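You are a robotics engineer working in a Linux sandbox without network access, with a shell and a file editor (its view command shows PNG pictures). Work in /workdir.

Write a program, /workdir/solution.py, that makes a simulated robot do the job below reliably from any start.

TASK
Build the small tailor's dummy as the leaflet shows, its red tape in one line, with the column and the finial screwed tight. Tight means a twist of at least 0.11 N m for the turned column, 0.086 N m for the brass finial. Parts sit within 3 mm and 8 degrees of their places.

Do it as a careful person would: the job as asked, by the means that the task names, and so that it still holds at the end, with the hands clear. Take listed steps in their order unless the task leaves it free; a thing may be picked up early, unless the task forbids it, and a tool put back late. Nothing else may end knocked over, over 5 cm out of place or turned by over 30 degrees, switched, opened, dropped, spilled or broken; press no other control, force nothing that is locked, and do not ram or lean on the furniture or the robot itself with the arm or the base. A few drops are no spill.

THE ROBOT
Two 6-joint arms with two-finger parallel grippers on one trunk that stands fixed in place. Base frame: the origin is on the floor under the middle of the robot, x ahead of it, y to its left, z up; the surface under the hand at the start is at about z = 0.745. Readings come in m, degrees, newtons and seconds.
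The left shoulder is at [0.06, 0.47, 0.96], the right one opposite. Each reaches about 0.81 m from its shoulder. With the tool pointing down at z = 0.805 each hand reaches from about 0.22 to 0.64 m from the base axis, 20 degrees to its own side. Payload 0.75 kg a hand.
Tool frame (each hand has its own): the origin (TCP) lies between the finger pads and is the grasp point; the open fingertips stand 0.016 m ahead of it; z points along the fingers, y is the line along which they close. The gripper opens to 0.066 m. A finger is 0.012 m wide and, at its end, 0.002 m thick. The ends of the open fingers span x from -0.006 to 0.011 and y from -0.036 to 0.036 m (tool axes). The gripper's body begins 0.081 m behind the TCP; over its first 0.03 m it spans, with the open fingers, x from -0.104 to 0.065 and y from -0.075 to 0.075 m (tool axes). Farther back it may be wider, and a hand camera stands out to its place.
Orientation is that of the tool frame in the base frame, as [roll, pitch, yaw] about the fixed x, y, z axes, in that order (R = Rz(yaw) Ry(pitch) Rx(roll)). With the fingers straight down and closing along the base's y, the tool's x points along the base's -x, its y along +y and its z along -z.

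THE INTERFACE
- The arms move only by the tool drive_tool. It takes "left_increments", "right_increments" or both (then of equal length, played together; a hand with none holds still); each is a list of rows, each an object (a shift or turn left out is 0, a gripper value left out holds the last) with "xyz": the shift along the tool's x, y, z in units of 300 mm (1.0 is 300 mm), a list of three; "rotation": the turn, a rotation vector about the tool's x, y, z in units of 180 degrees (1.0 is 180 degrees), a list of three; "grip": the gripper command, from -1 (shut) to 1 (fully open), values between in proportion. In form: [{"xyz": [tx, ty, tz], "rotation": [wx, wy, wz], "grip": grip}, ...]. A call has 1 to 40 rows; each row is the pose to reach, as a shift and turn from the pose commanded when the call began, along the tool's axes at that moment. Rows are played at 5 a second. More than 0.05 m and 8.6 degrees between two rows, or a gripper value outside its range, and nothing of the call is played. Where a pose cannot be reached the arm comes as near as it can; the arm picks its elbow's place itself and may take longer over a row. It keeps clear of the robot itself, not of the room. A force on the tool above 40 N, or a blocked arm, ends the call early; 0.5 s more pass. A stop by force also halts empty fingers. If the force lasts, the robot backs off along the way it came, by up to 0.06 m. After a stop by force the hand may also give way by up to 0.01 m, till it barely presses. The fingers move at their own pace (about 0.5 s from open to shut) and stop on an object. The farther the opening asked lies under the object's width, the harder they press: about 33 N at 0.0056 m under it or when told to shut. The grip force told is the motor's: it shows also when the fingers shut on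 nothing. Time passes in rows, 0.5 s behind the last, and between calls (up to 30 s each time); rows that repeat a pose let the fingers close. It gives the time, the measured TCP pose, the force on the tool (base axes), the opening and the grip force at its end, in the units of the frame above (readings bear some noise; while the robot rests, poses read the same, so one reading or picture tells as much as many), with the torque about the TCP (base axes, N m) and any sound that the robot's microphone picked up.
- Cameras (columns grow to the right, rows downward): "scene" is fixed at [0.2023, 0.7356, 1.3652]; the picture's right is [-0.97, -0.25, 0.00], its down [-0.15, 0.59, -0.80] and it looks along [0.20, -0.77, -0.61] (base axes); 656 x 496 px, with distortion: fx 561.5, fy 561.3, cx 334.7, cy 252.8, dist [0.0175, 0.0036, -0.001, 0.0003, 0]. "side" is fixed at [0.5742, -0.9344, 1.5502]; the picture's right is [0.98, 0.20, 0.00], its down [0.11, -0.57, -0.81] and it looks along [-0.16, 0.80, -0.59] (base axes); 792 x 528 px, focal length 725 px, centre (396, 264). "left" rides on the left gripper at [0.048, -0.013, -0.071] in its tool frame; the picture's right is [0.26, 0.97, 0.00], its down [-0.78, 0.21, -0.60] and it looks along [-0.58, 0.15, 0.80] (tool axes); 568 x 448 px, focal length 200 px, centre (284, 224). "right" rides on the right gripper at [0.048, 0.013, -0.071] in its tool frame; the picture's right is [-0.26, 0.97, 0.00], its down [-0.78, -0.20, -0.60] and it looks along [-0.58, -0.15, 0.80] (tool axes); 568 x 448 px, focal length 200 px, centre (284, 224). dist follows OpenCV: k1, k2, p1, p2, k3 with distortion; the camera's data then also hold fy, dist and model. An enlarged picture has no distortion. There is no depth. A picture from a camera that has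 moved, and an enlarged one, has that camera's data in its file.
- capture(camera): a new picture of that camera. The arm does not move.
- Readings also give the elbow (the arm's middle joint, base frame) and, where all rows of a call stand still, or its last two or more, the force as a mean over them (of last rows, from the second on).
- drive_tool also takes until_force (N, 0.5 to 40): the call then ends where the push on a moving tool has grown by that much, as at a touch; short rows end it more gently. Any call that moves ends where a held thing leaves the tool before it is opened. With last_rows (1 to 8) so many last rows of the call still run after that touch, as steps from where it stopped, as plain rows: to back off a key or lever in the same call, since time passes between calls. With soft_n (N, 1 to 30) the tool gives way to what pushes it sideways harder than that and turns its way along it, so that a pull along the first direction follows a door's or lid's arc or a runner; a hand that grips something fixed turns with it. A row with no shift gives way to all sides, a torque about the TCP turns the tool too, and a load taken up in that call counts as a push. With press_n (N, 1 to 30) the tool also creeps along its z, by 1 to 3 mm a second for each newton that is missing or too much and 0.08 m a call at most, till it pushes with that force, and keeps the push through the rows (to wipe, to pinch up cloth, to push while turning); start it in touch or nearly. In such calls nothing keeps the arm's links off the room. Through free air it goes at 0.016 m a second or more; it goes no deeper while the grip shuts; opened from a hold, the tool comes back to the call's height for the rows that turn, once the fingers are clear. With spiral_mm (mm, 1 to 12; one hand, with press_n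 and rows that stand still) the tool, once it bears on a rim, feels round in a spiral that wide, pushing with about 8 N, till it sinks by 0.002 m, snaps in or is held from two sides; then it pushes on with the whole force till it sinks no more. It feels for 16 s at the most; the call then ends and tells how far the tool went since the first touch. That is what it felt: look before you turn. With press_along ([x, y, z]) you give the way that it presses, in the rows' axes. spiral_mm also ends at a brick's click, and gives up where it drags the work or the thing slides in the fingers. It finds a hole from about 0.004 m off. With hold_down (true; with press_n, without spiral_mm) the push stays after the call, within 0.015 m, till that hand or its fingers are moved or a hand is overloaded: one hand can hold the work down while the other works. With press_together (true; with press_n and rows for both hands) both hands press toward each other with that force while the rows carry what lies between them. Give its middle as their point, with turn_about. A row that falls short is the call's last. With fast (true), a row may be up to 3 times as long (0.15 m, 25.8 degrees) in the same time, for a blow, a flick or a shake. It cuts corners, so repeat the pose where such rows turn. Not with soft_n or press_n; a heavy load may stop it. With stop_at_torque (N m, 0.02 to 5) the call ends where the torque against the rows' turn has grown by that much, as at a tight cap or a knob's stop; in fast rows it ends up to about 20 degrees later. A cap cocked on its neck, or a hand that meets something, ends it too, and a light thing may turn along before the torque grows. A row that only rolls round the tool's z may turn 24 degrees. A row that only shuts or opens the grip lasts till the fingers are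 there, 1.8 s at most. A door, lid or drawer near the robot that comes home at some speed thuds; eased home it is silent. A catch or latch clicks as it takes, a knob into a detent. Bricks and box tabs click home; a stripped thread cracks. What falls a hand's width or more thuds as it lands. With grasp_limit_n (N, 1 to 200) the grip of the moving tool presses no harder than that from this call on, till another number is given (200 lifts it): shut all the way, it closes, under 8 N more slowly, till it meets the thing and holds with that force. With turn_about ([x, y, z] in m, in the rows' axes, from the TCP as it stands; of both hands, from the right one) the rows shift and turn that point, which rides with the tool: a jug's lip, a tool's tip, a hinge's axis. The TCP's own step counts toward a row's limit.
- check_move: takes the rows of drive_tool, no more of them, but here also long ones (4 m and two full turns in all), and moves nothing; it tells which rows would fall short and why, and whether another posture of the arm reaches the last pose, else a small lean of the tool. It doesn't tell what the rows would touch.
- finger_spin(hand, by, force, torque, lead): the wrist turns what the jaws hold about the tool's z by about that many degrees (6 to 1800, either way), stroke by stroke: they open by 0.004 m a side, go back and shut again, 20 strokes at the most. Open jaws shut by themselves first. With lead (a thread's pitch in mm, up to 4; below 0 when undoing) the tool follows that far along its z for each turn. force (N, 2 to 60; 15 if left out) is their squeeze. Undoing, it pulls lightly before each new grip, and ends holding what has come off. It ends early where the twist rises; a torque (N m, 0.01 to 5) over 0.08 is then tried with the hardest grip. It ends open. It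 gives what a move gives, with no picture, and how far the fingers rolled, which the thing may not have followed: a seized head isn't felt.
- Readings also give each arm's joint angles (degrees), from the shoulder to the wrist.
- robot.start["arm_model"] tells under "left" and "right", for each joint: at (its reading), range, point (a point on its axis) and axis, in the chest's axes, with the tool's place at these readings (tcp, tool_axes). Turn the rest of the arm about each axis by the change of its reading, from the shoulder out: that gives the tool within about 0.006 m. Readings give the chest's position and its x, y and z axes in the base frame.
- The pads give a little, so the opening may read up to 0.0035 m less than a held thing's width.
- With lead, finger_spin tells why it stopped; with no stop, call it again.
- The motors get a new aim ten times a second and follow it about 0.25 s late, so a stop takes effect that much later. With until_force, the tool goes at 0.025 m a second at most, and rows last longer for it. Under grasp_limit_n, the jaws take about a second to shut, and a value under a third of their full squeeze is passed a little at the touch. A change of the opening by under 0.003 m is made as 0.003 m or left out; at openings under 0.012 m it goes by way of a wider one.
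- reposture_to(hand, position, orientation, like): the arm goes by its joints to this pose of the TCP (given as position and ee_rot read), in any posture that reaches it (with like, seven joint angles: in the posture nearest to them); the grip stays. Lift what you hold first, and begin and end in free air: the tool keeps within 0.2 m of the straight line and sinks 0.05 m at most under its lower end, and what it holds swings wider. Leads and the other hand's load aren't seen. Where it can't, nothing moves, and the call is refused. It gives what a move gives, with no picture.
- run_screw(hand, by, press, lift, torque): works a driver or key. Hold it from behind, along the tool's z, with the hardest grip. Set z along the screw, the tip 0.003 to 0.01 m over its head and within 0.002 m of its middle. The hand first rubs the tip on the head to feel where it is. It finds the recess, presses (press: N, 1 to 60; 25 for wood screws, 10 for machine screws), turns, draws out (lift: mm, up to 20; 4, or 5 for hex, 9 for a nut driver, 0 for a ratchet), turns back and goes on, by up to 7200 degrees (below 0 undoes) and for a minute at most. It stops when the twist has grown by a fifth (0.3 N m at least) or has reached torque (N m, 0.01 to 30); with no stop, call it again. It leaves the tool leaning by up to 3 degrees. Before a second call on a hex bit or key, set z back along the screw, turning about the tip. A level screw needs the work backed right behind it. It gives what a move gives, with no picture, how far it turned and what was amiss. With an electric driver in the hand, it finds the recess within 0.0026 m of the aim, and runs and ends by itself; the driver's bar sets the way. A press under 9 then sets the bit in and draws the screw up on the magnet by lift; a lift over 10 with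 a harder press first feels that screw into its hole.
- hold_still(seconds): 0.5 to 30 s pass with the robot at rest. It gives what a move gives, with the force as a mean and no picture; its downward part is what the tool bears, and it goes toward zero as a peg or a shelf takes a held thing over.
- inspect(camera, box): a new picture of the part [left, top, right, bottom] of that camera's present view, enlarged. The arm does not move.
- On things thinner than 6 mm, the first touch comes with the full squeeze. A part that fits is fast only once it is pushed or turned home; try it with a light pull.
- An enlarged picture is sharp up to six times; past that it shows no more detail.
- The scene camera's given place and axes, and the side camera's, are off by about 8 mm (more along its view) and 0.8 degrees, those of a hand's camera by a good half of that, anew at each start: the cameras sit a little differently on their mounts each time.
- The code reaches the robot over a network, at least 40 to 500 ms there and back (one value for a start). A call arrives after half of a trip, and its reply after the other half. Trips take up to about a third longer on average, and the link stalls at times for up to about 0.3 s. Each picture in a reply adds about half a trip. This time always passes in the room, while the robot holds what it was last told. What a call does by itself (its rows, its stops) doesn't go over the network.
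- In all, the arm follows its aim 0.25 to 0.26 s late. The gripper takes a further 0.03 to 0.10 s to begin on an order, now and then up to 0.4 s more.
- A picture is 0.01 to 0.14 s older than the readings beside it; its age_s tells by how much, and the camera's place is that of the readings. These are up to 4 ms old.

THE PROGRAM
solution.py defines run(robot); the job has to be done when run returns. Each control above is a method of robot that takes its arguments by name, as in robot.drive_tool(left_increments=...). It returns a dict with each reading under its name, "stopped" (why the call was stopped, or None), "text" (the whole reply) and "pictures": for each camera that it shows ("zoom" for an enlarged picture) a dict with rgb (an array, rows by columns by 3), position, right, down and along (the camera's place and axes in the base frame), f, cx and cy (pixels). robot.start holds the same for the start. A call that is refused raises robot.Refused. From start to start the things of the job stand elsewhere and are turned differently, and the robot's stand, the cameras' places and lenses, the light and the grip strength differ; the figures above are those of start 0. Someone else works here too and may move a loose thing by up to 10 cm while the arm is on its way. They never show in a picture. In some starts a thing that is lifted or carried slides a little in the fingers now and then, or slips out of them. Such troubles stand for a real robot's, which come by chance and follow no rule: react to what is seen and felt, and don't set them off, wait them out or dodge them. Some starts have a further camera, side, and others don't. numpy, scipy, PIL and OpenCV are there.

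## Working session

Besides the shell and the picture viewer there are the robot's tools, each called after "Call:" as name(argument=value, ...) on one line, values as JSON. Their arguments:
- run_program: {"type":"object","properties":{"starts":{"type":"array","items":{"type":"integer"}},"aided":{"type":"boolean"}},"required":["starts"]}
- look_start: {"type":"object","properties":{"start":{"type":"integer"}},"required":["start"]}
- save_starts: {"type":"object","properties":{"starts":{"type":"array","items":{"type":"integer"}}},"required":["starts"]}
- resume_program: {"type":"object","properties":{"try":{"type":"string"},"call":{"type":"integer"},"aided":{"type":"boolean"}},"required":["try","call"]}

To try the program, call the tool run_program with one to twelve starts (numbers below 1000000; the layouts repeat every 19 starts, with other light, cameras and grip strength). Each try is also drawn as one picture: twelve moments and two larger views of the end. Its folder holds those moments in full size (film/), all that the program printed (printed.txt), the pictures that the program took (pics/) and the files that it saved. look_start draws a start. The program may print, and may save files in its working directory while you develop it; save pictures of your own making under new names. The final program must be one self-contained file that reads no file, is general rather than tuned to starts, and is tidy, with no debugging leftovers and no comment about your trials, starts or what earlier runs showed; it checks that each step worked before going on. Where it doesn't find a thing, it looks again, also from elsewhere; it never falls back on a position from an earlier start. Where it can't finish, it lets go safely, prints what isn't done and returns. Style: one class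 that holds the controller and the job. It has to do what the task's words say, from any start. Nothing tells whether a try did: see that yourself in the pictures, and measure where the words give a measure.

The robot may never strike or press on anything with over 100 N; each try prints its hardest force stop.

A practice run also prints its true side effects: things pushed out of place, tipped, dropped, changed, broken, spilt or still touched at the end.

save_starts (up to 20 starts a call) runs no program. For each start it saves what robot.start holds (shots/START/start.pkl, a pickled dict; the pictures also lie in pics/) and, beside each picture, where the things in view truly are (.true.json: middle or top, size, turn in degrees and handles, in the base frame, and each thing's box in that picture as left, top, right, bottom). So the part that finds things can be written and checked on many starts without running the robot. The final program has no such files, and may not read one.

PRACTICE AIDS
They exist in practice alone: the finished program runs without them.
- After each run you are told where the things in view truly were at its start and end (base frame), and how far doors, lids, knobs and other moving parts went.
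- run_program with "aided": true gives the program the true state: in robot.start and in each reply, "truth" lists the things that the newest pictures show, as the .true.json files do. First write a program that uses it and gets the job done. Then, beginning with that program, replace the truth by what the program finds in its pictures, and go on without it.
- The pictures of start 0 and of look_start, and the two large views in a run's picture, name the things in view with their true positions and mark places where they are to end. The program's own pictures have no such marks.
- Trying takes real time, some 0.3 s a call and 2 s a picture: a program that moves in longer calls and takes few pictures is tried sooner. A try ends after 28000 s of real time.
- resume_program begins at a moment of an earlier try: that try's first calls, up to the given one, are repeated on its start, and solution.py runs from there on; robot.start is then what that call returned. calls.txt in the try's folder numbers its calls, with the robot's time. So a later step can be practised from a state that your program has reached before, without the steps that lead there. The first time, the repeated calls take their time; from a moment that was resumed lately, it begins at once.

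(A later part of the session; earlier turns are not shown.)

```bash
cd /workdir; cat src/a_*.py src/b_*.py
```

```text
"""Builds the small tailor's dummy from the parts that lie on the table.

Outlines of the parts, fitted to camera pictures, feed one Kalman filter that
holds the poses of the parts and the errors of the cameras and arms. One hand
builds; the other fetches far parts, watches the joints and steadies the work.
Lengths are in metres and angles in radians unless a comment says otherwise.
"""
import contextlib
import itertools
import math
from types import SimpleNamespace

import cv2
import numpy as np
from scipy.spatial import cKDTree
from scipy.spatial.transform import Rotation

MM, DEG = 1e-3, math.pi / 180
TABLE_Z = 0.745


# ---------------------------------------------------------------- rigid motions

def rot_x(angle):
    c, s = math.cos(angle), math.sin(angle)
    return np.array([[1, 0, 0], [0, c, -s], [0, s, c]])


def rot_y(angle):
    c, s = math.cos(angle), math.sin(angle)
    return np.array([[c, 0, s], [0, 1, 0], [-s, 0, c]])


def rot_z(angle):
    c, s = math.cos(angle), math.sin(angle)
    return np.array([[c, -s, 0], [s, c, 0], [0, 0, 1]])


def frame(rotation=None, position=(0, 0, 0)):
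    pose = np.eye(4)
    if rotation is not None:
        pose[:3, :3] = rotation
    pose[:3, 3] = position
    return pose


def shift(x=0.0, y=0.0, z=0.0):
    return frame(position=(x, y, z))


def inverse(pose):
    return frame(pose[:3, :3].T, -pose[:3, :3].T @ pose[:3, 3])


def from_vector(vector):
    """The pose for a shift and a rotation vector."""
    return frame(cv2.Rodrigues(np.array(vector[3:], float))[0], vector[:3])


def to_vector(pose):
    return np.concatenate([pose[:3, 3], Rotation.from_matrix(pose[:3, :3]).as_rotvec()])


def between(start, end):
    """Shift and rotation vector from one pose to another, in the axes of the first."""
    return to_vector(inverse(start) @ end)


def apply(pose, points):
    return np.asarray(points) @ pose[:3, :3].T + pose[:3, 3]


def unit(vectors):
    return vectors / (np.linalg.norm(vectors, axis=-1, keepdims=True) + 1e-12)


def circle(count):
    """Level unit vectors, evenly spread."""
    return np.array([rot_z(2 * math.pi * k / count)[:, 0] for k in range(count)])


def wrap(angle):
    return (angle + math.pi) % (2 * math.pi) - math.pi


def heading(vector):
    return math.atan2(vector[1], vector[0])


def lean(pose):
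    """The angle between a pose's z axis and the vertical."""
    return math.acos(np.clip(pose[2, 2], -1, 1))


def spread(shifts, turns):
    """Six standard deviations from shifts in mm and turns in degrees."""
    return np.concatenate([np.broadcast_to(shifts, 3) * MM, np.broadcast_to(turns, 3) * DEG])


# ------------------------------------------------------------------------- arms

SIDE = {'left': 1, 'right': -1}
OTHER = {'left': 'right', 'right': 'left'}
SHOULDER = {hand: np.array([0.06, 0.47 * side, 0.96]) for hand, side in SIDE.items()}
UPPER_ARM, FOREARM, WRIST_TO_TCP = np.array([0.06, 0, 0.3]), 0.3, 0.1997
FLANGE = np.array([[0.0, 0, 1], [0, 1, 0], [-1, 0, 0]])
DOWN = np.diag([-1.0, 1, -1])
JOINT_RANGE = np.array([[-170, -95, 24, -120, -98, -168], [170, 66, 160, 120, 120, 168]]) * DEG
DECK_EDGE = np.array([0.172, 0.833])
ARM_BALLS = 8
WRIST_BEND = 12 * DEG
FULL_GAP, TIP = 0.066, 0.016


def arm_chain(hand, joints):
    """The tool pose, and a point on and the direction of every joint's axis."""
    side, shoulder = SIDE[hand], SHOULDER[hand]
    waist = rot_z(-side * joints[0])
    upper = waist @ rot_y(joints[1])
    fore = upper @ rot_y(joints[2] - math.pi / 2)
    rolled = fore @ rot_x(-side * joints[3])
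    bent = rolled @ rot_y(joints[4])
    elbow = shoulder + upper @ UPPER_ARM
    wrist = elbow + fore[:, 0] * FOREARM
    tool = frame(bent @ rot_x(-side * joints[5]) @ FLANGE, wrist + bent[:, 0] * WRIST_TO_TCP)
    points = [shoulder, shoulder, elbow, wrist, wrist, wrist]
    axes = [-side * waist[:, 2], waist[:, 1], waist[:, 1],
            -side * fore[:, 0], rolled[:, 1], -side * bent[:, 0]]
    return tool, points, axes


def forward(hand, joints):
    return arm_chain(hand, joints)[0]


def solve_arm(hand, tool):
    """The joints for a tool pose; an arm that is too short points toward it."""
    side, axes = SIDE[hand], tool[:3, :3] @ FLANGE.T
    wrist = tool[:3, 3] - axes[:, 0] * WRIST_TO_TCP - SHOULDER[hand]
    upper, crank = np.linalg.norm(UPPER_ARM), math.atan2(UPPER_ARM[0], UPPER_ARM[2])
    cosine = (wrist @ wrist - upper ** 2 - FOREARM ** 2) / (2 * upper * FOREARM)
    bend = math.acos(np.clip(cosine, -1, 1))
    pitch = (math.atan2(math.hypot(*wrist[:2]), wrist[2]) - crank
             - math.atan2(FOREARM * math.sin(bend), upper + FOREARM * math.cos(bend)))
    rest = (rot_z(heading(wrist)) @ rot_y(pitch + bend + crank - math.pi / 2)).T @ axes
    sign = 1 if rest[2, 0] <= 0 else -1
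    return np.array([-side * heading(wrist), pitch, bend + crank,
                     -side * math.atan2(sign * rest[1, 0], -sign * rest[2, 0]),
                     sign * math.acos(np.clip(rest[0, 0], -1, 1)),
                     -side * math.atan2(sign * rest[0, 1], sign * rest[0, 2])])


def in_range(joints):
    """Whether a posture keeps off the joints' stops and off the straight wrist."""
    return bool(np.all((joints > JOINT_RANGE[0]) & (joints < JOINT_RANGE[1]))
                and abs(joints[4]) > WRIST_BEND)


def gravity_torques(hand, joints):
    tool, points, axes = arm_chain(hand, joints)
    shoulder, elbow, wrist = points[1:4]
    links = [(0.8, (shoulder + elbow) / 2, 2), (0.75, (elbow + wrist) / 2, 4),
             (0.9, (wrist + tool[:3, 3]) / 2, 6)]
    torques = np.zeros(6)
    for mass, centre, carriers in links:
        for j in range(carriers):
            arm = centre - points[j]
            torques[j] += 9.81 * mass * (axes[j][1] * arm[0] - axes[j][0] * arm[1])
    return torques


def joint_lag(hand, joints, direction):
    """How far sag and friction keep joints from their command when they last moved so."""
    load = gravity_torques(hand, joints)
    sag = np.array([0, 0.15, 0.15, 0.5, 0.5, 0]) * load
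    friction = np.array([0.3, 0.15, 0.3, 0.2, 0.2, 0.3]) + 0.075 * abs(load)
    return (sag - direction * friction) * DEG


def hand_spheres(gap):
    """Centres and radii of balls that cover the gripper, in the tool frame."""
    half = gap / MM / 2
    finger = [(2, 3, 11, 7), (2, 5, 0, 11), (1, 9, -15, 14), (0, 14, -35, 19), (0, 20, -60, 24)]
    balls = [(x, side * (half + y), z, r) for x, y, z, r in finger for side in (-1, 1)]
    balls += [(x, y, -108, 32) for x, y in ((-76, 0), (-40, 0), (36, 0), (0, -46), (0, 46))]
    balls += [(48, 0, -80, 28), (0, 0, -150, 52), (0, 0, -200, 48)]
    balls = np.array(balls) * MM
    return balls[:, :3], balls[:, 3]


def clears_table(tool):
    centres, radii = hand_spheres(0)
    return (apply(tool, centres)[:, 2] - radii)[radii > 0.02].min() > TABLE_Z + 5 * MM


def arm_spheres(hand, joints, gap):
    """The tool pose, and balls that cover the gripper and then the arm, in the base frame."""
    tool, points, _ = arm_chain(hand, joints)
    centres, radii = hand_spheres(gap)
    links = np.vstack([np.linspace(points[1], points[2], 5)[2:],
                       np.linspace(points[2], points[3], 7)[1:-1]])
    return tool, np.vstack([apply(tool, centres), links]), np.append(radii, [0.045] * ARM_BALLS)


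def behind_balls(points, eye, centres, radii):
    """Which points some balls hide from an eye."""
    rays, offsets = points - eye, centres - eye
    nearest = unit(rays) @ offsets.T
    along = np.clip(nearest, 0, np.linalg.norm(rays, axis=1, keepdims=True))
    beyond = np.sum(offsets ** 2, 1) - radii ** 2
    return np.any((beyond + along * (along - 2 * nearest) < 0) & (beyond > 0), 1)


def behind_deck(points, eye):
    """Which points the robot's deck hides from an eye above it."""
    rays, depth = eye - points, DECK_EDGE[1] - points[:, 2]
    crossing = points[:, 0] + rays[:, 0] * depth / np.maximum(rays[:, 2], 1e-3)
    return (depth > 0) & (rays[:, 2] > depth) & (crossing < DECK_EDGE[0])


def robot_distance(hand, points):
    """How far points are from the robot's deck and from the base of an arm."""
    deck = np.linalg.norm(np.maximum(points[:, [0, 2]] - DECK_EDGE, 0), axis=1)
    offsets = points - SHOULDER[hand]
    base = np.hypot(np.linalg.norm(offsets[:, :2], axis=1), np.maximum(offsets[:, 2], 0))
    return np.minimum(deck - 0.005, base - 0.1)


# ------------------------------------------------------------------------ parts

CLOTH, WOOD, LINEN, RED, BRASS, BROWN, STEEL, BLACK, GREEN, BLUE = range(10)
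UNLIKE, ANYTHING = -1, -2


def shape(rings, tenon=None, hollow=False):
    """A part as a stack of elliptic rings about the dummy's axis, its tape toward -y.

    A ring is its height, half length, half width and middle in y (mm), and the
    material up to the next ring. A tenon is its half length, half width and height.
    """
    rings = np.array(rings, float)
    sizes, materials = rings[:, :4] * MM, rings[:-1, 4].astype(int)
    tenon = None if tenon is None else np.array(tenon) * MM
    top = sizes[:, 0].max()
    return SimpleNamespace(rings=sizes, materials=materials, tenon=tenon, hollow=hollow,
                           taped=LINEN in materials, radius=sizes[:, 1].max(), top=top,
                           height=top + (0 if tenon is None else tenon[2]))


def turned(rings, hollow=False):
    return shape([(z, r, r, 0, material) for z, r, material in rings], hollow=hollow)


SHAPES = {
    'foot': turned([(0, 0, BLACK), (0, 65.3, BLACK), (8.2, 66, BLACK), (10.4, 64.9, BLACK),
                    (22.2, 17, BLACK), (22.2, 4, STEEL), (28.5, 4, STEEL), (29.8, 3.2, STEEL),
                    (29.8, 0, STEEL)]),
    'column': turned([(0, 0, BROWN), (0, 16.8, BROWN), (12.4, 16.7, BROWN), (17.8, 11, BROWN),
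                      (31.8, 13.4, BROWN), (47, 10.4, BROWN), (55, 14.9, BROWN), (55, 4.5, STEEL),
                      (78.5, 4.5, STEEL), (80, 3.3, STEEL), (80, 0, STEEL)]),
    'collar': turned([(0, 5.1, BRASS), (0, 21.1, BRASS), (10, 21, BRASS), (10, 5.1, BRASS),
                      (6, 5.1, BRASS)], hollow=True),
    'hip': shape([(0, 0, 0, 0, WOOD), (0, 42.4, 26.5, 1, LINEN), (9, 43.5, 27.3, 1, LINEN),
                  (18.1, 43.6, 27.7, 1, BLACK), (21.4, 43.6, 27.6, 1, LINEN),
                  (30, 42.5, 26.9, 1, LINEN), (38, 40.3, 26.2, 1, LINEN),
                  (45, 38.5, 25, 1, WOOD), (45, 0, 0, 0, WOOD)], tenon=(12, 6.5, 10)),
    'waist': shape([(0, 0, 0, 0, WOOD), (0, 38.5, 25, 1, LINEN), (8, 36, 24.1, 0.7, LINEN),
                    (16, 32.9, 22.8, 0.3, LINEN), (21.2, 32.4, 22.3, 0.1, GREEN),
                    (24.6, 32.2, 22.2, -0.1, LINEN), (33, 32.7, 22.9, -0.7, LINEN),
                    (40, 34, 23.5, -1, WOOD), (40, 0, 0, 0, WOOD)], tenon=(12, 6.5, 10)),
    'chest': shape([(0, 0, 0, 0, WOOD), (0, 34, 23.5, -1, LINEN), (10, 36, 24.4, -1.3, LINEN),
                    (20.2, 38.9, 27.7, -3, BLUE), (23.5, 39.4, 27.7, -3, LINEN),
                    (31, 40.1, 27.5, -2.8, LINEN), (37, 41, 27, -2, WOOD), (37, 0, 0, 0, WOOD)],
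                   tenon=(12, 6.5, 10)),
    'shoulder': shape([(0, 0, 0, 0, WOOD), (0, 41, 27, -2, LINEN), (8, 43.5, 25.2, -1.2, LINEN),
                       (16, 45.6, 22.1, -0.2, LINEN), (24, 45.3, 19.1, 0.6, LINEN),
                       (28, 45, 17.7, 0.9, LINEN), (30, 42.9, 17.3, 0.8, LINEN),
                       (34, 34.5, 16.6, 0.8, LINEN), (39, 22.7, 15.8, 0.5, LINEN),
                       (43, 16.4, 15, 0, WOOD), (43, 0, 0, 0, WOOD)], tenon=(7, 4.5, 10)),
    'neck': shape([(0, 0, 0, 0, WOOD), (0, 16.5, 15, 0, LINEN), (7, 14.9, 14.4, 0, LINEN),
                   (14, 14.1, 14.1, 0, LINEN), (22, 13.9, 13.9, 0, WOOD), (22, 2.9, 2.9, 0, STEEL),
                   (36.8, 2.9, 2.9, 0, STEEL), (38, 2, 2, 0, STEEL), (38, 0, 0, 0, STEEL)]),
    'disc': turned([(0, 3.3, BROWN), (0, 15.4, BROWN), (9.5, 15.2, BROWN), (9.5, 3.3, BROWN),
                    (6, 3.3, BROWN)], hollow=True),
    'finial': turned([(0, 0, BRASS), (0, 9.1, BRASS), (4.8, 9.1, BRASS), (8, 11.9, BRASS),
                      (17.5, 11.9, BRASS), (22, 9.6, BRASS), (26, 6.6, BRASS), (29, 1.5, BRASS),
                      (29, 0, BRASS)]),
}
ORDER = list(SHAPES)
# What each part is mounted on, and how many mm above that part's underside it sits.
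SEATS = {'column': ('foot', 22.2), 'collar': ('column', 55), 'hip': ('column', 65),
         'waist': ('hip', 45), 'chest': ('waist', 40), 'shoulder': ('chest', 37),
         'neck': ('shoulder', 43), 'disc': ('neck', 22), 'finial': ('neck', 31.5)}
# The threads: how far above its seat a part rests before it is turned, and when it is tight (N m).
THREADS = {'column': SimpleNamespace(lead_in=5 * MM, pitch=1.25 * MM, tight=0.11),
           'finial': SimpleNamespace(lead_in=5.3 * MM, pitch=1.0 * MM, tight=0.086)}
# The angles, in degrees about x, at which a part can come to rest when it falls over.
FALLEN = {'foot': [], 'column': [93], 'collar': [90], 'hip': [94, 151, 180],
          'waist': [92, 149, 180], 'chest': [73, -84, 155, 180], 'shoulder': [106],
          'neck': [93], 'disc': [90], 'finial': [90, 117]}
# The leaflet's board, from the middle of its lower edge: it leans away along x.
BOARD = np.array([(0.134 * up, y, 0.265 * up) for up in np.linspace(0, 1, 30)
                  for y in np.linspace(-0.21, 0.21, 43)])
TAPE_HALF_WIDTH = 1.8 * MM


def middle(name):
    return np.array([0, 0, SHAPES[name].height / 2])


def extent(name):
    """The radius of a ball about a part's middle that holds it."""
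    rings = SHAPES[name].rings
    return np.hypot(rings[:, 0] - SHAPES[name].height / 2, rings[:, 1]).max()


def surface(rings, band, part, angle):
    """Points part way up a band between two rings, with the ways round and up."""
    rise = rings[band + 1] - rings[band]
    z, a, b, y = np.moveaxis(rings[band] + rise * part[..., None], -1, 0)
    dz, da, db, dy = np.moveaxis(rise, -1, 0)
    c, s = np.cos(angle), np.sin(angle)
    return (np.stack([a * c, y + b * s, z], -1),
            unit(np.stack([-(a + 1e-6) * s, (b + 1e-6) * c, 0 * z], -1)),
            unit(np.stack([da * c, dy + db * s, dz], -1)))


def facing(rings, band, part, angle, eye):
    points, around, up = surface(rings, *np.broadcast_arrays(band, part, angle))
    return np.sum(unit(np.cross(around, up)) * unit(eye - points), -1)


def skin(name, step):
    """Points all over a part, about a step apart, with their normals and materials."""
    part, rows = SHAPES[name], []
    for band, (low, high) in enumerate(zip(part.rings, part.rings[1:])):
        levels = math.ceil(np.linalg.norm((high - low)[:2]) / step)
        for level in (np.arange(levels) + 0.5) / levels:
            count = math.ceil(math.pi * (low + (high - low) * level)[1:3].sum() / step)
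            rows += [(band, level, 2 * math.pi * i / count) for i in range(count)]
    band, level, angle = np.array(rows).T
    points, around, up = surface(part.rings, band.astype(int), level, angle)
    return points, unit(np.cross(around, up)), part.materials[band.astype(int)]
< truncated lines 344-487 >
...part, each with its hold."""
    part = SHAPES[name]
    if upright(pose):
        height, depth, *widths = HOLDS[name]
        lines = [rot_z(heading(pose[:, 0]) + k * math.pi / 8)[:, 1] for k in range(16)]
        return [(line, (height, depth, widths[k // 4 % len(widths)]))
                for k, line in enumerate(lines) if k % 4 == 0 or not part.taped]
    if upside_down(pose):
        ways = [(pose[:3, 1], (4, 6, 2 * part.rings[1:3, 2].max() / MM))]
    else:
        ways = [(unit(np.cross([0, 0, 1], pose[:3, 2])), hold) for hold in LYING_HOLDS[name]]
        end_to_end = np.array([part.height / 2, min(part.radius / 2, 9 * MM), part.height]) / MM
        ways += [(pose[:3, 2], end_to_end)] if part.height < FULL_GAP else []
    return [(side * line, hold) for line, hold in ways for side in (1, -1)]


def grasps(name, pose, tilts):
    """Ways to take a resting part, each as a tool pose in its frame."""
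    for tilt, (line, hold) in itertools.product(tilts, pinches(name, pose)):
        height, depth, width = np.array(hold) * MM
        ahead = unit(np.cross(line, [0, 0, 1]))
        jaws, axes = np.column_stack([ahead, line, np.cross(ahead, line)]), rot_y(tilt * DEG) @ DOWN
        pad = PAD @ axes.T
        lowest = pad[:, 2].min()
        touch = np.append(pad[pad[:, 2] < lowest + 2 * depth, :2].mean(0), lowest + depth)
        if name in THREADS and tilt == 0:
            touch[:2] = 0
        tool = inverse(pose) @ frame(jaws @ axes, apply(pose, [0, 0, height]) - jaws @ touch)
        pads = apply(tool, np.vstack([PAD + [0, side * (width / 2 + 2 * MM), 0] for side in (1, -1)]))
        if upright(pose) or (apply(pose, pads)[:, 2].min() > TABLE_Z + 3 * MM
                             and not contains(name, pads).any()):
            yield SimpleNamespace(tool=tool, width=width, tilt=tilt,
                                  opening=min(width + 0.018, FULL_GAP))


def swung(axes, tool, angle):
    """A held part's axes after a turn about the jaws' line that leaves the tool the steeper."""
    turns = [axes @ Rotation.from_rotvec(side * angle * tool[:3, 1]).as_matrix() for side in (1, -1)]
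    return min(turns, key=lambda turn: turn[2] @ tool[:3, 2])


# --------------------------------------------------------------------- pictures

# Per material: the colour under the light that shows the cloth in its own, and
# the spread of redness, blueness and brightness.
COLOURS = np.array([
    (92, 108, 90, 0.04, 0.035, 0.36), (215, 172, 105, 0.06, 0.09, 0.25),
    (175, 168, 142, 0.035, 0.06, 0.45), (130, 22, 20, 0.35, 0.25, 0.4),
    (165, 135, 42, 0.07, 0.22, 0.5), (68, 42, 28, 0.14, 0.1, 0.45),
    (175, 175, 170, 0.04, 0.05, 0.45), (30, 29, 28, 0.045, 0.065, 0.55),
    (25, 90, 35, 0.25, 0.25, 0.4), (28, 45, 130, 0.2, 0.3, 0.4)], np.float32)


def colour_features(rgb):
    red, green, blue = np.moveaxis(np.log(np.maximum(rgb, 0) + 12), -1, 0)
    return np.stack([red - green, blue - green, green], -1)


def material_odds(rgb):
    """For every pixel the probability of each material; brass in a glare looks like wood."""
    offsets = (colour_features(rgb)[..., None, :] - colour_features(COLOURS[:, :3])) / COLOURS[:, 3:]
    density = (1 + np.sum(offsets ** 2, -1) / 6) ** -4.5 / COLOURS[:, 3:].prod(1)
    odds = density / (density.sum(-1, keepdims=True) + 0.05)
    odds[..., BRASS] += odds[..., WOOD]
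    return odds


def picture_pose(picture):
    axes = np.column_stack([picture['right'], picture['down'], picture['along']])
    return frame(Rotation.from_matrix(axes).as_matrix(), picture['position'])


def picture_lens(picture):
    return np.array([picture['f'], picture['cx'] - 0.5, picture['cy'] - 0.5])


def project(lens, points):
    return points[..., :2] / np.maximum(points[..., 2:], 1e-3) * lens[0] + lens[1:]


def on_plane(lens, camera, pixels, height):
    """Where the rays of pixels meet a level plane; far off if they never do."""
    flat = (np.asarray(pixels) - lens[1:]) / lens[0]
    rays = np.concatenate([flat, np.ones_like(flat[..., :1])], -1) @ camera[:3, :3].T
    return camera[:3, 3] + rays * (height - camera[2, 3]) / np.minimum(rays[..., 2:], -1e-3)


def white_balance(picture):
    """Gains that give the table's cloth its own colour."""
    rows, columns = np.mgrid[2:picture['rgb'].shape[0]:4, 2:picture['rgb'].shape[1]:4]
    x, y, _ = on_plane(picture_lens(picture), picture_pose(picture),
                       np.stack([columns, rows], -1), TABLE_Z).transpose(2, 0, 1)
    on_table = (x > 0.28) & (x < 0.58) & (y > -0.35) & (y < 0.6)
    colours = picture['rgb'][rows, columns][on_table].astype(np.float32)
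    colours = colours[(colours[:, 1] > 55) & (colours[:, 1] < 165)]
    return COLOURS[CLOTH, :3] / np.median(colours, 0) if len(colours) > 50 else np.ones(3, np.float32)


def edge_pixels(view, pose, outline):
    """The pixels of an outline and the normals there that point to the inner side."""
    points = apply(pose, outline[:, :3])
    pixels = project(view.lens, points)
    along, inward = (project(view.lens, points + outline[:, i:i + 3] @ pose[:3, :3].T * 1e-4) - pixels
                     for i in (3, 6))
    normals = unit(along[:, ::-1] * [-1, 1])
    return pixels, normals * np.sign(np.sum(normals * inward, 1, keepdims=True))


def in_picture(view, pixels, margin=1):
    return np.all((pixels > margin) & (pixels < np.array(view.image.shape[1::-1]) - 1 - margin), -1)


def slide_outline(view, pose, outline, reach):
    """Turns a pose about the camera, by up to so many pixels, to where its outline fits best."""
    odds = material_odds(cv2.resize(view.image, None, fx=1 / 3, fy=1 / 3,
                                    interpolation=cv2.INTER_AREA))
    outline = outline[outline[:, 10] == UNLIKE]
    pixels, normals = edge_pixels(view, pose, outline)
    steps = int(reach / 3) + 1
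    pad = ((2 * steps + 3,) * 2,) * 2
    maps = {int(material): (np.pad(odds[..., int(material)], pad),
                            np.pad(1 - odds[..., int(material)], pad))
            for material in set(outline[:, 9])}
    score = np.zeros((2 * steps + 1,) * 2, np.float32)
    nearness = np.exp(-np.linspace(-0.6, 0.6, len(score)) ** 2)
    usable = in_picture(view, pixels, -3 * steps)
    for pixel, normal, material in zip(pixels[usable], normals[usable], outline[usable, 9]):
        sides = np.round((pixel + [4 * normal, -4 * normal] - 1) / 3).astype(int) + steps + 3
        inner, outer = (chart[v:v + len(score), u:u + len(score)]
                        for chart, (u, v) in zip(maps[int(material)], sides))
        score += inner * outer
    score = cv2.GaussianBlur(score, (0, 0), 0.8) * np.outer(nearness, nearness)
    best = np.unravel_index(np.argmax(score), score.shape)
    centre = apply(pose, outline[:, :3].mean(0))
    moved = centre + np.append((np.array(best[::-1]) - steps) * 3 * centre[2] / view.lens[0], 0)
    return from_vector([0, 0, 0, *np.cross(unit(centre), unit(moved))]) @ pose


def find_edges(view, outline, pixels, normals, reach):
    """Looks along each normal for a step between the right materials."""
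    steps = np.arange(-reach - 5, reach + 6, dtype=np.float32)
    lines = (pixels[:, None] + normals[:, None] * steps[:, None]).astype(np.float32)
    colours = cv2.remap(view.image, lines[..., 0], lines[..., 1], cv2.INTER_LINEAR)
    odds, index, visible = material_odds(colours), np.arange(len(outline)), in_picture(view, lines)
    inner = odds[index, :, outline[:, 9].astype(int)]
    outer = np.select([outline[:, 10:] == UNLIKE, outline[:, 10:] == ANYTHING], [1 - inner, 1],
                      odds[index, :, outline[:, 10].astype(int)])
    slope = np.pad(np.linalg.norm(colours[:, 2:] - colours[:, :-2], axis=-1), ((0, 0), (1, 1)))

    def at(values, *offsets):
        return np.max([values[:, 5 + offset:len(steps) - 5 + offset] for offset in offsets], 0)

    score = at(inner, 2, 3, 5) * at(outer, -2, -3, -5)
    score *= np.clip(at(slope, 0) / 15, 0, 1) * (at(visible, 3) & at(visible, -3))
    score *= at(slope, 0) >= at(slope, -2, -1, 1, 2)
    best = np.argmax(score * np.exp(-(steps[5:-5] / reach) ** 2), 1)
    before, peak, after = (slope[index, best + k] for k in (4, 5, 6))
    fraction = np.clip((before - after) / (2 * (before - 2 * peak + after) - 1e-9), -0.5, 0.5)
    covered = (odds[index, best + 2, BLACK] > 0.5) & (outline[:, 10] == UNLIKE)
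    return pixels + normals * (steps[best + 5] + fraction)[:, None], score[index, best] > 0.4, covered


def fit_outline(view, outline_at, expected, covariance, reach):
    """Fits a pose in the camera's frame to the picture, or gives None.

    The result holds the pose, the curvature and slope of the picture's cost there,
    and how many edge points, and what share of them, were found where they belong.
    """
    pose, prior = expected, np.linalg.inv(covariance)
    outline = outline_at(pose)
    if np.sum(outline[:, 10] == UNLIKE) < 8:
        return None
    if reach > 12:
        pose = slide_outline(view, pose, outline, reach)
    for span in (14, 8, 5, 3, 3) if reach > 7 else (7, 4, 3):
        outline = outline_at(pose)
        if len(outline) < 8:
            return None
        pixels, normals = edge_pixels(view, pose, outline)
        targets, found, covered = find_edges(view, outline, pixels, normals, span)
        found &= ~covered | (span <= 5)
        if found.sum() < 8:
            return None
        for scale in np.maximum(span / np.array([2.5, 4, 5.5, 7]), 0.6):
            points = apply(pose, outline[:, :3])
            misses = np.sum(normals * (project(view.lens, points) - targets), 1)
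            slopes = np.column_stack([normals, -np.sum(normals * points[:, :2], 1) / points[:, 2]])
            slopes = slopes * (view.lens[0] / points[:, 2:]) @ pose[:3, :3]
            jacobian = np.hstack([slopes, np.cross(outline[:, :3], slopes)])
            weighted = jacobian.T * found / (1 + (misses / scale) ** 2) ** 2 / (2 * scale) ** 2
            curvature, slope = weighted @ jacobian, weighted @ misses
            step = -np.linalg.solve(curvature + prior, slope + prior @ between(expected, pose))
            pose = pose @ from_vector(step)
    good = found & (abs(misses) < 1.5)
    due = good | in_picture(view, pixels) & (outline[:, 9] != STEEL)
    return SimpleNamespace(pose=pose, curvature=curvature, slope=slope + curvature @ step,
                           count=good.sum(), share=good.sum() / max(due.sum(), 1),
                           outline=outline, good=good, pixels=pixels)


def odds_at(view, pixels, materials):
    """The probabilities of materials at some pixels; none outside the picture."""
    if view.odds is None:
        view.odds = material_odds(view.image)
    u, v = np.moveaxis(np.clip(pixels + 0.5, 0, np.array(view.image.shape[1::-1]) - 1).astype(int), -1, 0)
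    return view.odds[v, u, materials] * in_picture(view, pixels, 0)


def ground_odds(view, pixels, places):
    """How much some pixels round each place look like the cloth or, if it is raised, the foot."""
    return (odds_at(view, pixels, CLOTH) + odds_at(view, pixels, BLACK) * (places[:, 2:] > 0)).mean(1)


def likeness(view, camera, name, pose, shifts):
    """For each shift of a pose, how much the picture looks like the part there, on bare ground."""
    points, normals, materials = skin(name, extent(name) / 5)
    points = apply(inverse(camera), apply(pose, points) + shifts[:, None])
    pixels = project(view.lens, points)
    front = -np.sum(unit(points) * (normals @ pose[:3, :3].T @ camera[:3, :3]), -1)
    front *= front > 0.25
    inside = np.sum(front * odds_at(view, pixels, materials), 1) / (front.sum(1) + 1e-9)
    ways = circle(16)[:, :2]
    rim = np.take_along_axis(pixels, np.argmax(pixels @ ways.T, 1)[..., None], 1)
    rim += ways * (2 + 0.15 * extent(name) * view.lens[0] / np.maximum(points[:, :1, 2:], 0.02))
    return inside * np.sqrt(ground_odds(view, rim, shifts))


def sightings(view, camera, name, angles, places, hidden):
    """The likeliest places of a part, the best first; for each, a resting pose at every angle."""
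    groups, found = [resting_poses(name, angle) for angle in angles], []
    centres = apply(groups[0][0], middle(name)) + places
    inner, outer = (project(view.lens, apply(inverse(camera), centres[:, None] + extent(name) * ring))
                    for ring in (0.35 * circle(5), 1.4 * circle(8)))
    alike = sum(odds_at(view, inner, kind) for kind in set(SHAPES[name].materials)).mean(1) > 0.35
    alike &= ground_odds(view, outer, places) > 0.15
    places = places[alike][~hidden(apply(inverse(camera), centres[alike]))]
    if len(places) == 0:
        return found
    scores = [np.array([likeness(view, camera, name, pose, places) for pose in poses])
              for poses in groups]
    best = np.vstack(scores).max(0)
    while len(found) < 5 and best.max() > 0.25:
        near = np.linalg.norm(places - places[np.argmax(best)], axis=1) < extent(name)
        peaks = [np.unravel_index(np.argmax(score * near), score.shape) for score in scores]
        found.append([shift(*places[place]) @ poses[turn]
                      for poses, (turn, place) in zip(groups, peaks)])
        best[near] = 0
    return found


def leaflet_votes(view, camera, stands):
    """For some places and turns of the leaflet, how well paper and cloth lie where they should."""
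    edge = np.linspace(-0.2, 0.2, 9)
    paper = [(0.004, y, 0.008) for y in edge] + [(z / 2, y, z) for y in (-0.2, 0.2) for z in (0.03, 0.06)]
    cloth = [(-0.008, y, 0) for y in edge] + [(x, y, 0) for y in (-0.22, 0.22) for x in (-0.005, 0.005)]
    points = np.array(paper + cloth) @ stands[:, :3, :3].transpose(0, 2, 1) + stands[:, None, :3, 3]
    pixels = project(view.lens, apply(inverse(camera), points))
    white = odds_at(view, pixels, STEEL) + odds_at(view, pixels, LINEN)
    return (white - odds_at(view, pixels, CLOTH)) @ np.repeat([1, -1], [len(paper), len(cloth)])


def tape_votes(view, name, pose, turns, hidden):
    """For turns of a part about its axis, how much red rather than linen lies where its tape is."""
    part = SHAPES[name]
    low, high = part.rings[1, 0], part.top
    heights = low + (high - low) * np.linspace(0.1, 0.9, 9)
    band = np.searchsorted(part.rings[:, 0], heights) - 1
    level = (heights - part.rings[band, 0]) / np.diff(part.rings[:, 0])[band]
    across = np.linspace(-1, 1, 5 if part.tenon is None else 15) * (0.1 if part.tenon is None else 0.2)
    grid = np.broadcast_arrays(band[:, None], level[:, None], turns[:, None, None] + across - math.pi / 2)
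    points = apply(pose, surface(part.rings, *grid)[0])
    pixels = project(view.lens, points)
    seen = (facing(part.rings, *grid, inverse(pose)[:3, 3]) > 0.25).all(-1)
    seen &= ~hidden(points[:, :, len(across) // 2].reshape(-1, 3)).reshape(seen.shape)
    red, linen = odds_at(view, pixels, RED), odds_at(view, pixels, LINEN)
    return np.sum(seen * (np.minimum(red.sum(-1) / 3, 1) - linen.min(-1)), 1)
```

```bash
cd /workdir; sed -n 112,265p src/b_vision.py
```

```text
            rows += [(band, level, 2 * math.pi * i / count) for i in range(count)]
    band, level, angle = np.array(rows).T
    points, around, up = surface(part.rings, band.astype(int), level, angle)
    return points, unit(np.cross(around, up)), part.materials[band.astype(int)]


def laid(name, axes):
    """The pose in which a part with these axes touches the table, its middle over the origin."""
    part, (u, v, w) = SHAPES[name], axes[2]
    z, a, b, y = part.rings.T
    lowest = (z * w + y * v - np.hypot(a * u, b * v)).min()
    if part.tenon is not None:
        lowest = min(lowest, part.height * w - part.tenon[:2] @ np.abs([u, v]))
    return frame(axes, [*-axes[:2] @ middle(name), TABLE_Z - lowest])


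def resting_poses(name, angle):
    """The ways in which a part can rest on the table when it is tipped by so many degrees."""
    count = 24 if angle else 1 if SHAPES[name].tenon is None else 12
    return [laid(name, rot_z(k * math.pi / 12) @ rot_x(angle * DEG)) for k in range(count)]


def safe_lean(name):
    """How far a part may lean when it is let go, and still be sure to come to stand."""
    return 0.55 * math.atan2(SHAPES[name].rings[1, 2], 0.45 * SHAPES[name].height)


def upright(pose):
    return lean(pose) < 20 * DEG


def upside_down(pose):
    return lean(pose) > 135 * DEG


def on_table(pose, slide, turn):
    """The deviations of a resting part that may have slid (mm) and turned (degrees)."""
    if upright(pose):
        return spread((slide, slide, 0.1), (0.2, 0.2, turn))
    return spread(np.hypot(slide * np.linalg.norm(pose[:2, :3], axis=0), 0.7), max(turn, 3))


def contains(name, points, margin=0.3 * MM):
    part = SHAPES[name]
    rings = part.rings[1:3] if part.hollow else part.rings[1:-1]
    x, y, z = np.moveaxis(points, -1, 0)
    heights = rings[:, 0] + np.arange(len(rings)) * 1e-7
    a, b, offset = (np.interp(z, heights, rings[:, i]) for i in (1, 2, 3))
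    inside = (x / (a - margin)) ** 2 + ((y - offset) / (b - margin)) ** 2 < 1
    inside &= (z > margin) & (z < part.top - margin)
    if part.tenon is not None:
        a, b, height = part.tenon + MM
        inside |= (abs(x) < a) & (abs(y) < b) & (z > part.top) & (z < part.top + height)
    return inside


def hidden_by(name, points, eye):
    """Which points a part hides from an eye, all in that part's frame."""
    radius, rays = extent(name) + 5 * MM, unit(eye - points)
    closest = np.sum((middle(name) - points) * rays, -1)
    near = np.linalg.norm(points + rays * closest[:, None] - middle(name), axis=1) < radius
    near &= (closest > -radius) & (closest < np.linalg.norm(eye - points, axis=1))
    steps = np.append(np.arange(1, 12, 1.5) * MM, np.arange(12 * MM, 2 * radius, 3 * MM))
    march = np.maximum(closest[near] - radius, 0)[:, None] + steps
    near[near] = contains(name, points[near, None] + rays[near, None] * march[..., None]).any(1)
    return near


def part_outline(name, eye, step):
    """The edges that a part shows to an eye.

    Each row is a point, the way along the edge, the way to its inner side, and the
    materials on the inner and the outer side.
    """
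    part, rows = SHAPES[name], []
    rings, materials = part.rings, part.materials

    def add(band, level, angle, upright, side, inner, outer):
        band, level, angle = np.broadcast_arrays(band, level, angle)
        points, around, up = surface(rings, band, level, angle)
        across = (np.cross(around, up) if outer == UNLIKE else around) if upright else up
        rows.append(np.column_stack([points, up if upright else around, across * side,
                                     np.tile([inner, outer], (len(points), 1))]))

    for k in range(1, len(materials)):
        count = int(np.clip(math.pi * rings[k, 1:3].sum() / step, 10, 90))
        angle = (np.arange(count) + 0.5) * 2 * math.pi / count
        below, above = facing(rings, k - 1, 1.0, angle, eye), facing(rings, k, 0.0, angle, eye)
        both = angle[(below > 0.1) & (above > 0.1)]
        before, after = rings[k] - rings[k - 1], rings[k + 1] - rings[k]
        if materials[k] != materials[k - 1]:
            add(k, 0.0, both, False, 1, materials[k], materials[k - 1])
        if part.hollow and k == 3:
            add(k - 1, 1.0, angle[below > 0.1], False, -1, materials[k], ANYTHING)
        elif before[1] * after[0] > before[0] * after[1]:
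            add(k, 0.0, angle[(below <= 0) & (above > 0)], False, 1, materials[k], UNLIKE)
            add(k - 1, 1.0, angle[(below > 0) & (above <= 0)], False, -1, materials[k - 1], UNLIKE)
    grid = np.linspace(0, 2 * math.pi, 49)
    for k, rise in enumerate(np.diff(rings, axis=0)):
        if rise[0] < 0.3 * MM:
            continue
        count = max(1, round(math.hypot(rise[0], rise[1]) / step))
        level = (np.arange(count) + 0.5) / count
        front = facing(rings, k, level[:, None], grid, eye)
        i, j = np.nonzero(front[:, :-1] * front[:, 1:] < 0)
        angle = grid[j] + grid[1] * front[i, j] / (front[i, j] - front[i, j + 1])
        add(k, level[i], angle, True, -1, materials[k], UNLIKE)
        for side in (-1, 1) if materials[k] == LINEN else ():
            angle = side * TAPE_HALF_WIDTH / (rings[k, 1] + rise[1] * level) - math.pi / 2
            seen = facing(rings, k, level, angle, eye) > 0.25
            add(k, level[seen], angle[seen], True, -side, RED, LINEN)
    rows = np.concatenate(rows)
    rows = rows[~hidden_by(name, rows[:, :3], eye)]
    against_itself = hidden_by(name, rows[:, :3], 2 * rows[:, :3] - eye)
    return rows[~(against_itself & (rows[:, 10] == UNLIKE))]


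def finger_outline(gap):
    """The edges of both fingers as the hand's own camera sees them, in the tool frame."""
    corners = np.array([[14.04, 15.41, -14], [8.78, 0.07, 16],
                        [-1.42, -0.16, 15.43], [-12.17, 2.87, -14]]) * MM + [0, gap / 2, 0]
    rows = []
    for k, (first, last, count) in enumerate([(0.1, 0.95, 16), (0.25, 0.8, 8), (0.05, 0.7, 12)]):
        along = corners[k + 1] - corners[k]
        for level, side in itertools.product(np.linspace(first, last, count), (-1, 1)):
            point = corners[k] + along * level
            vectors = np.array([point, unit(along), unit(corners.mean(0) - point)]) * [1, side, 1]
            rows.append([*vectors.ravel(), BLACK, UNLIKE])
    return np.array(rows)


# ----------------------------------------------------------------------- grasps

# Per part, in mm: the height at which the pads take it, how far the fingertips
# reach below that, and its width there across y and, for a tenon, across x.
HOLDS = {'foot': (26.7, 3.2, 8), 'column': (55, 7, 30), 'collar': (5.7, 4.2, 42),
         'hip': (50.5, 4.2, 13, 24), 'waist': (45.5, 4.2, 13, 24), 'chest': (42.5, 4.2, 13, 24),
         'shoulder': (48.5, 4.2, 9, 14), 'neck': (15, 8, 28, 28), 'disc': (5.6, 4.1, 31),
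         'finial': (13, 8, 24)}
LYING_HOLDS = {'column': [(69, 7, 9), (31, 7, 27)], 'collar': [(5, 6, 42)], 'hip': [(54.5, 5, 24)],
               'waist': [(49.5, 5, 24)], 'chest': [(46.5, 5, 24)], 'shoulder': [(52.5, 5, 14)],
               'neck': [(15, 7, 28)], 'disc': [(4.8, 6, 31)], 'finial': [(14, 6, 24)]}
PAD = np.array([(3 + side * (9 - z / 5), 0, z) for z in range(-14, 17, 2)
                for side in np.linspace(-1, 1, 7)]) * MM


def pinches(name, pose):
    """The lines along which the jaws can close on a resting part, each with its hold."""
    part = SHAPES[name]
    if upright(pose):
        height, depth, *widths = HOLDS[name]
        lines = [rot_z(heading(pose[:, 0]) + k * math.pi / 8)[:, 1] for k in range(16)]
        return [(line, (height, depth, widths[k // 4 % len(widths)]))
                for k, line in enumerate(lines) if k % 4 == 0 or not part.taped]
```

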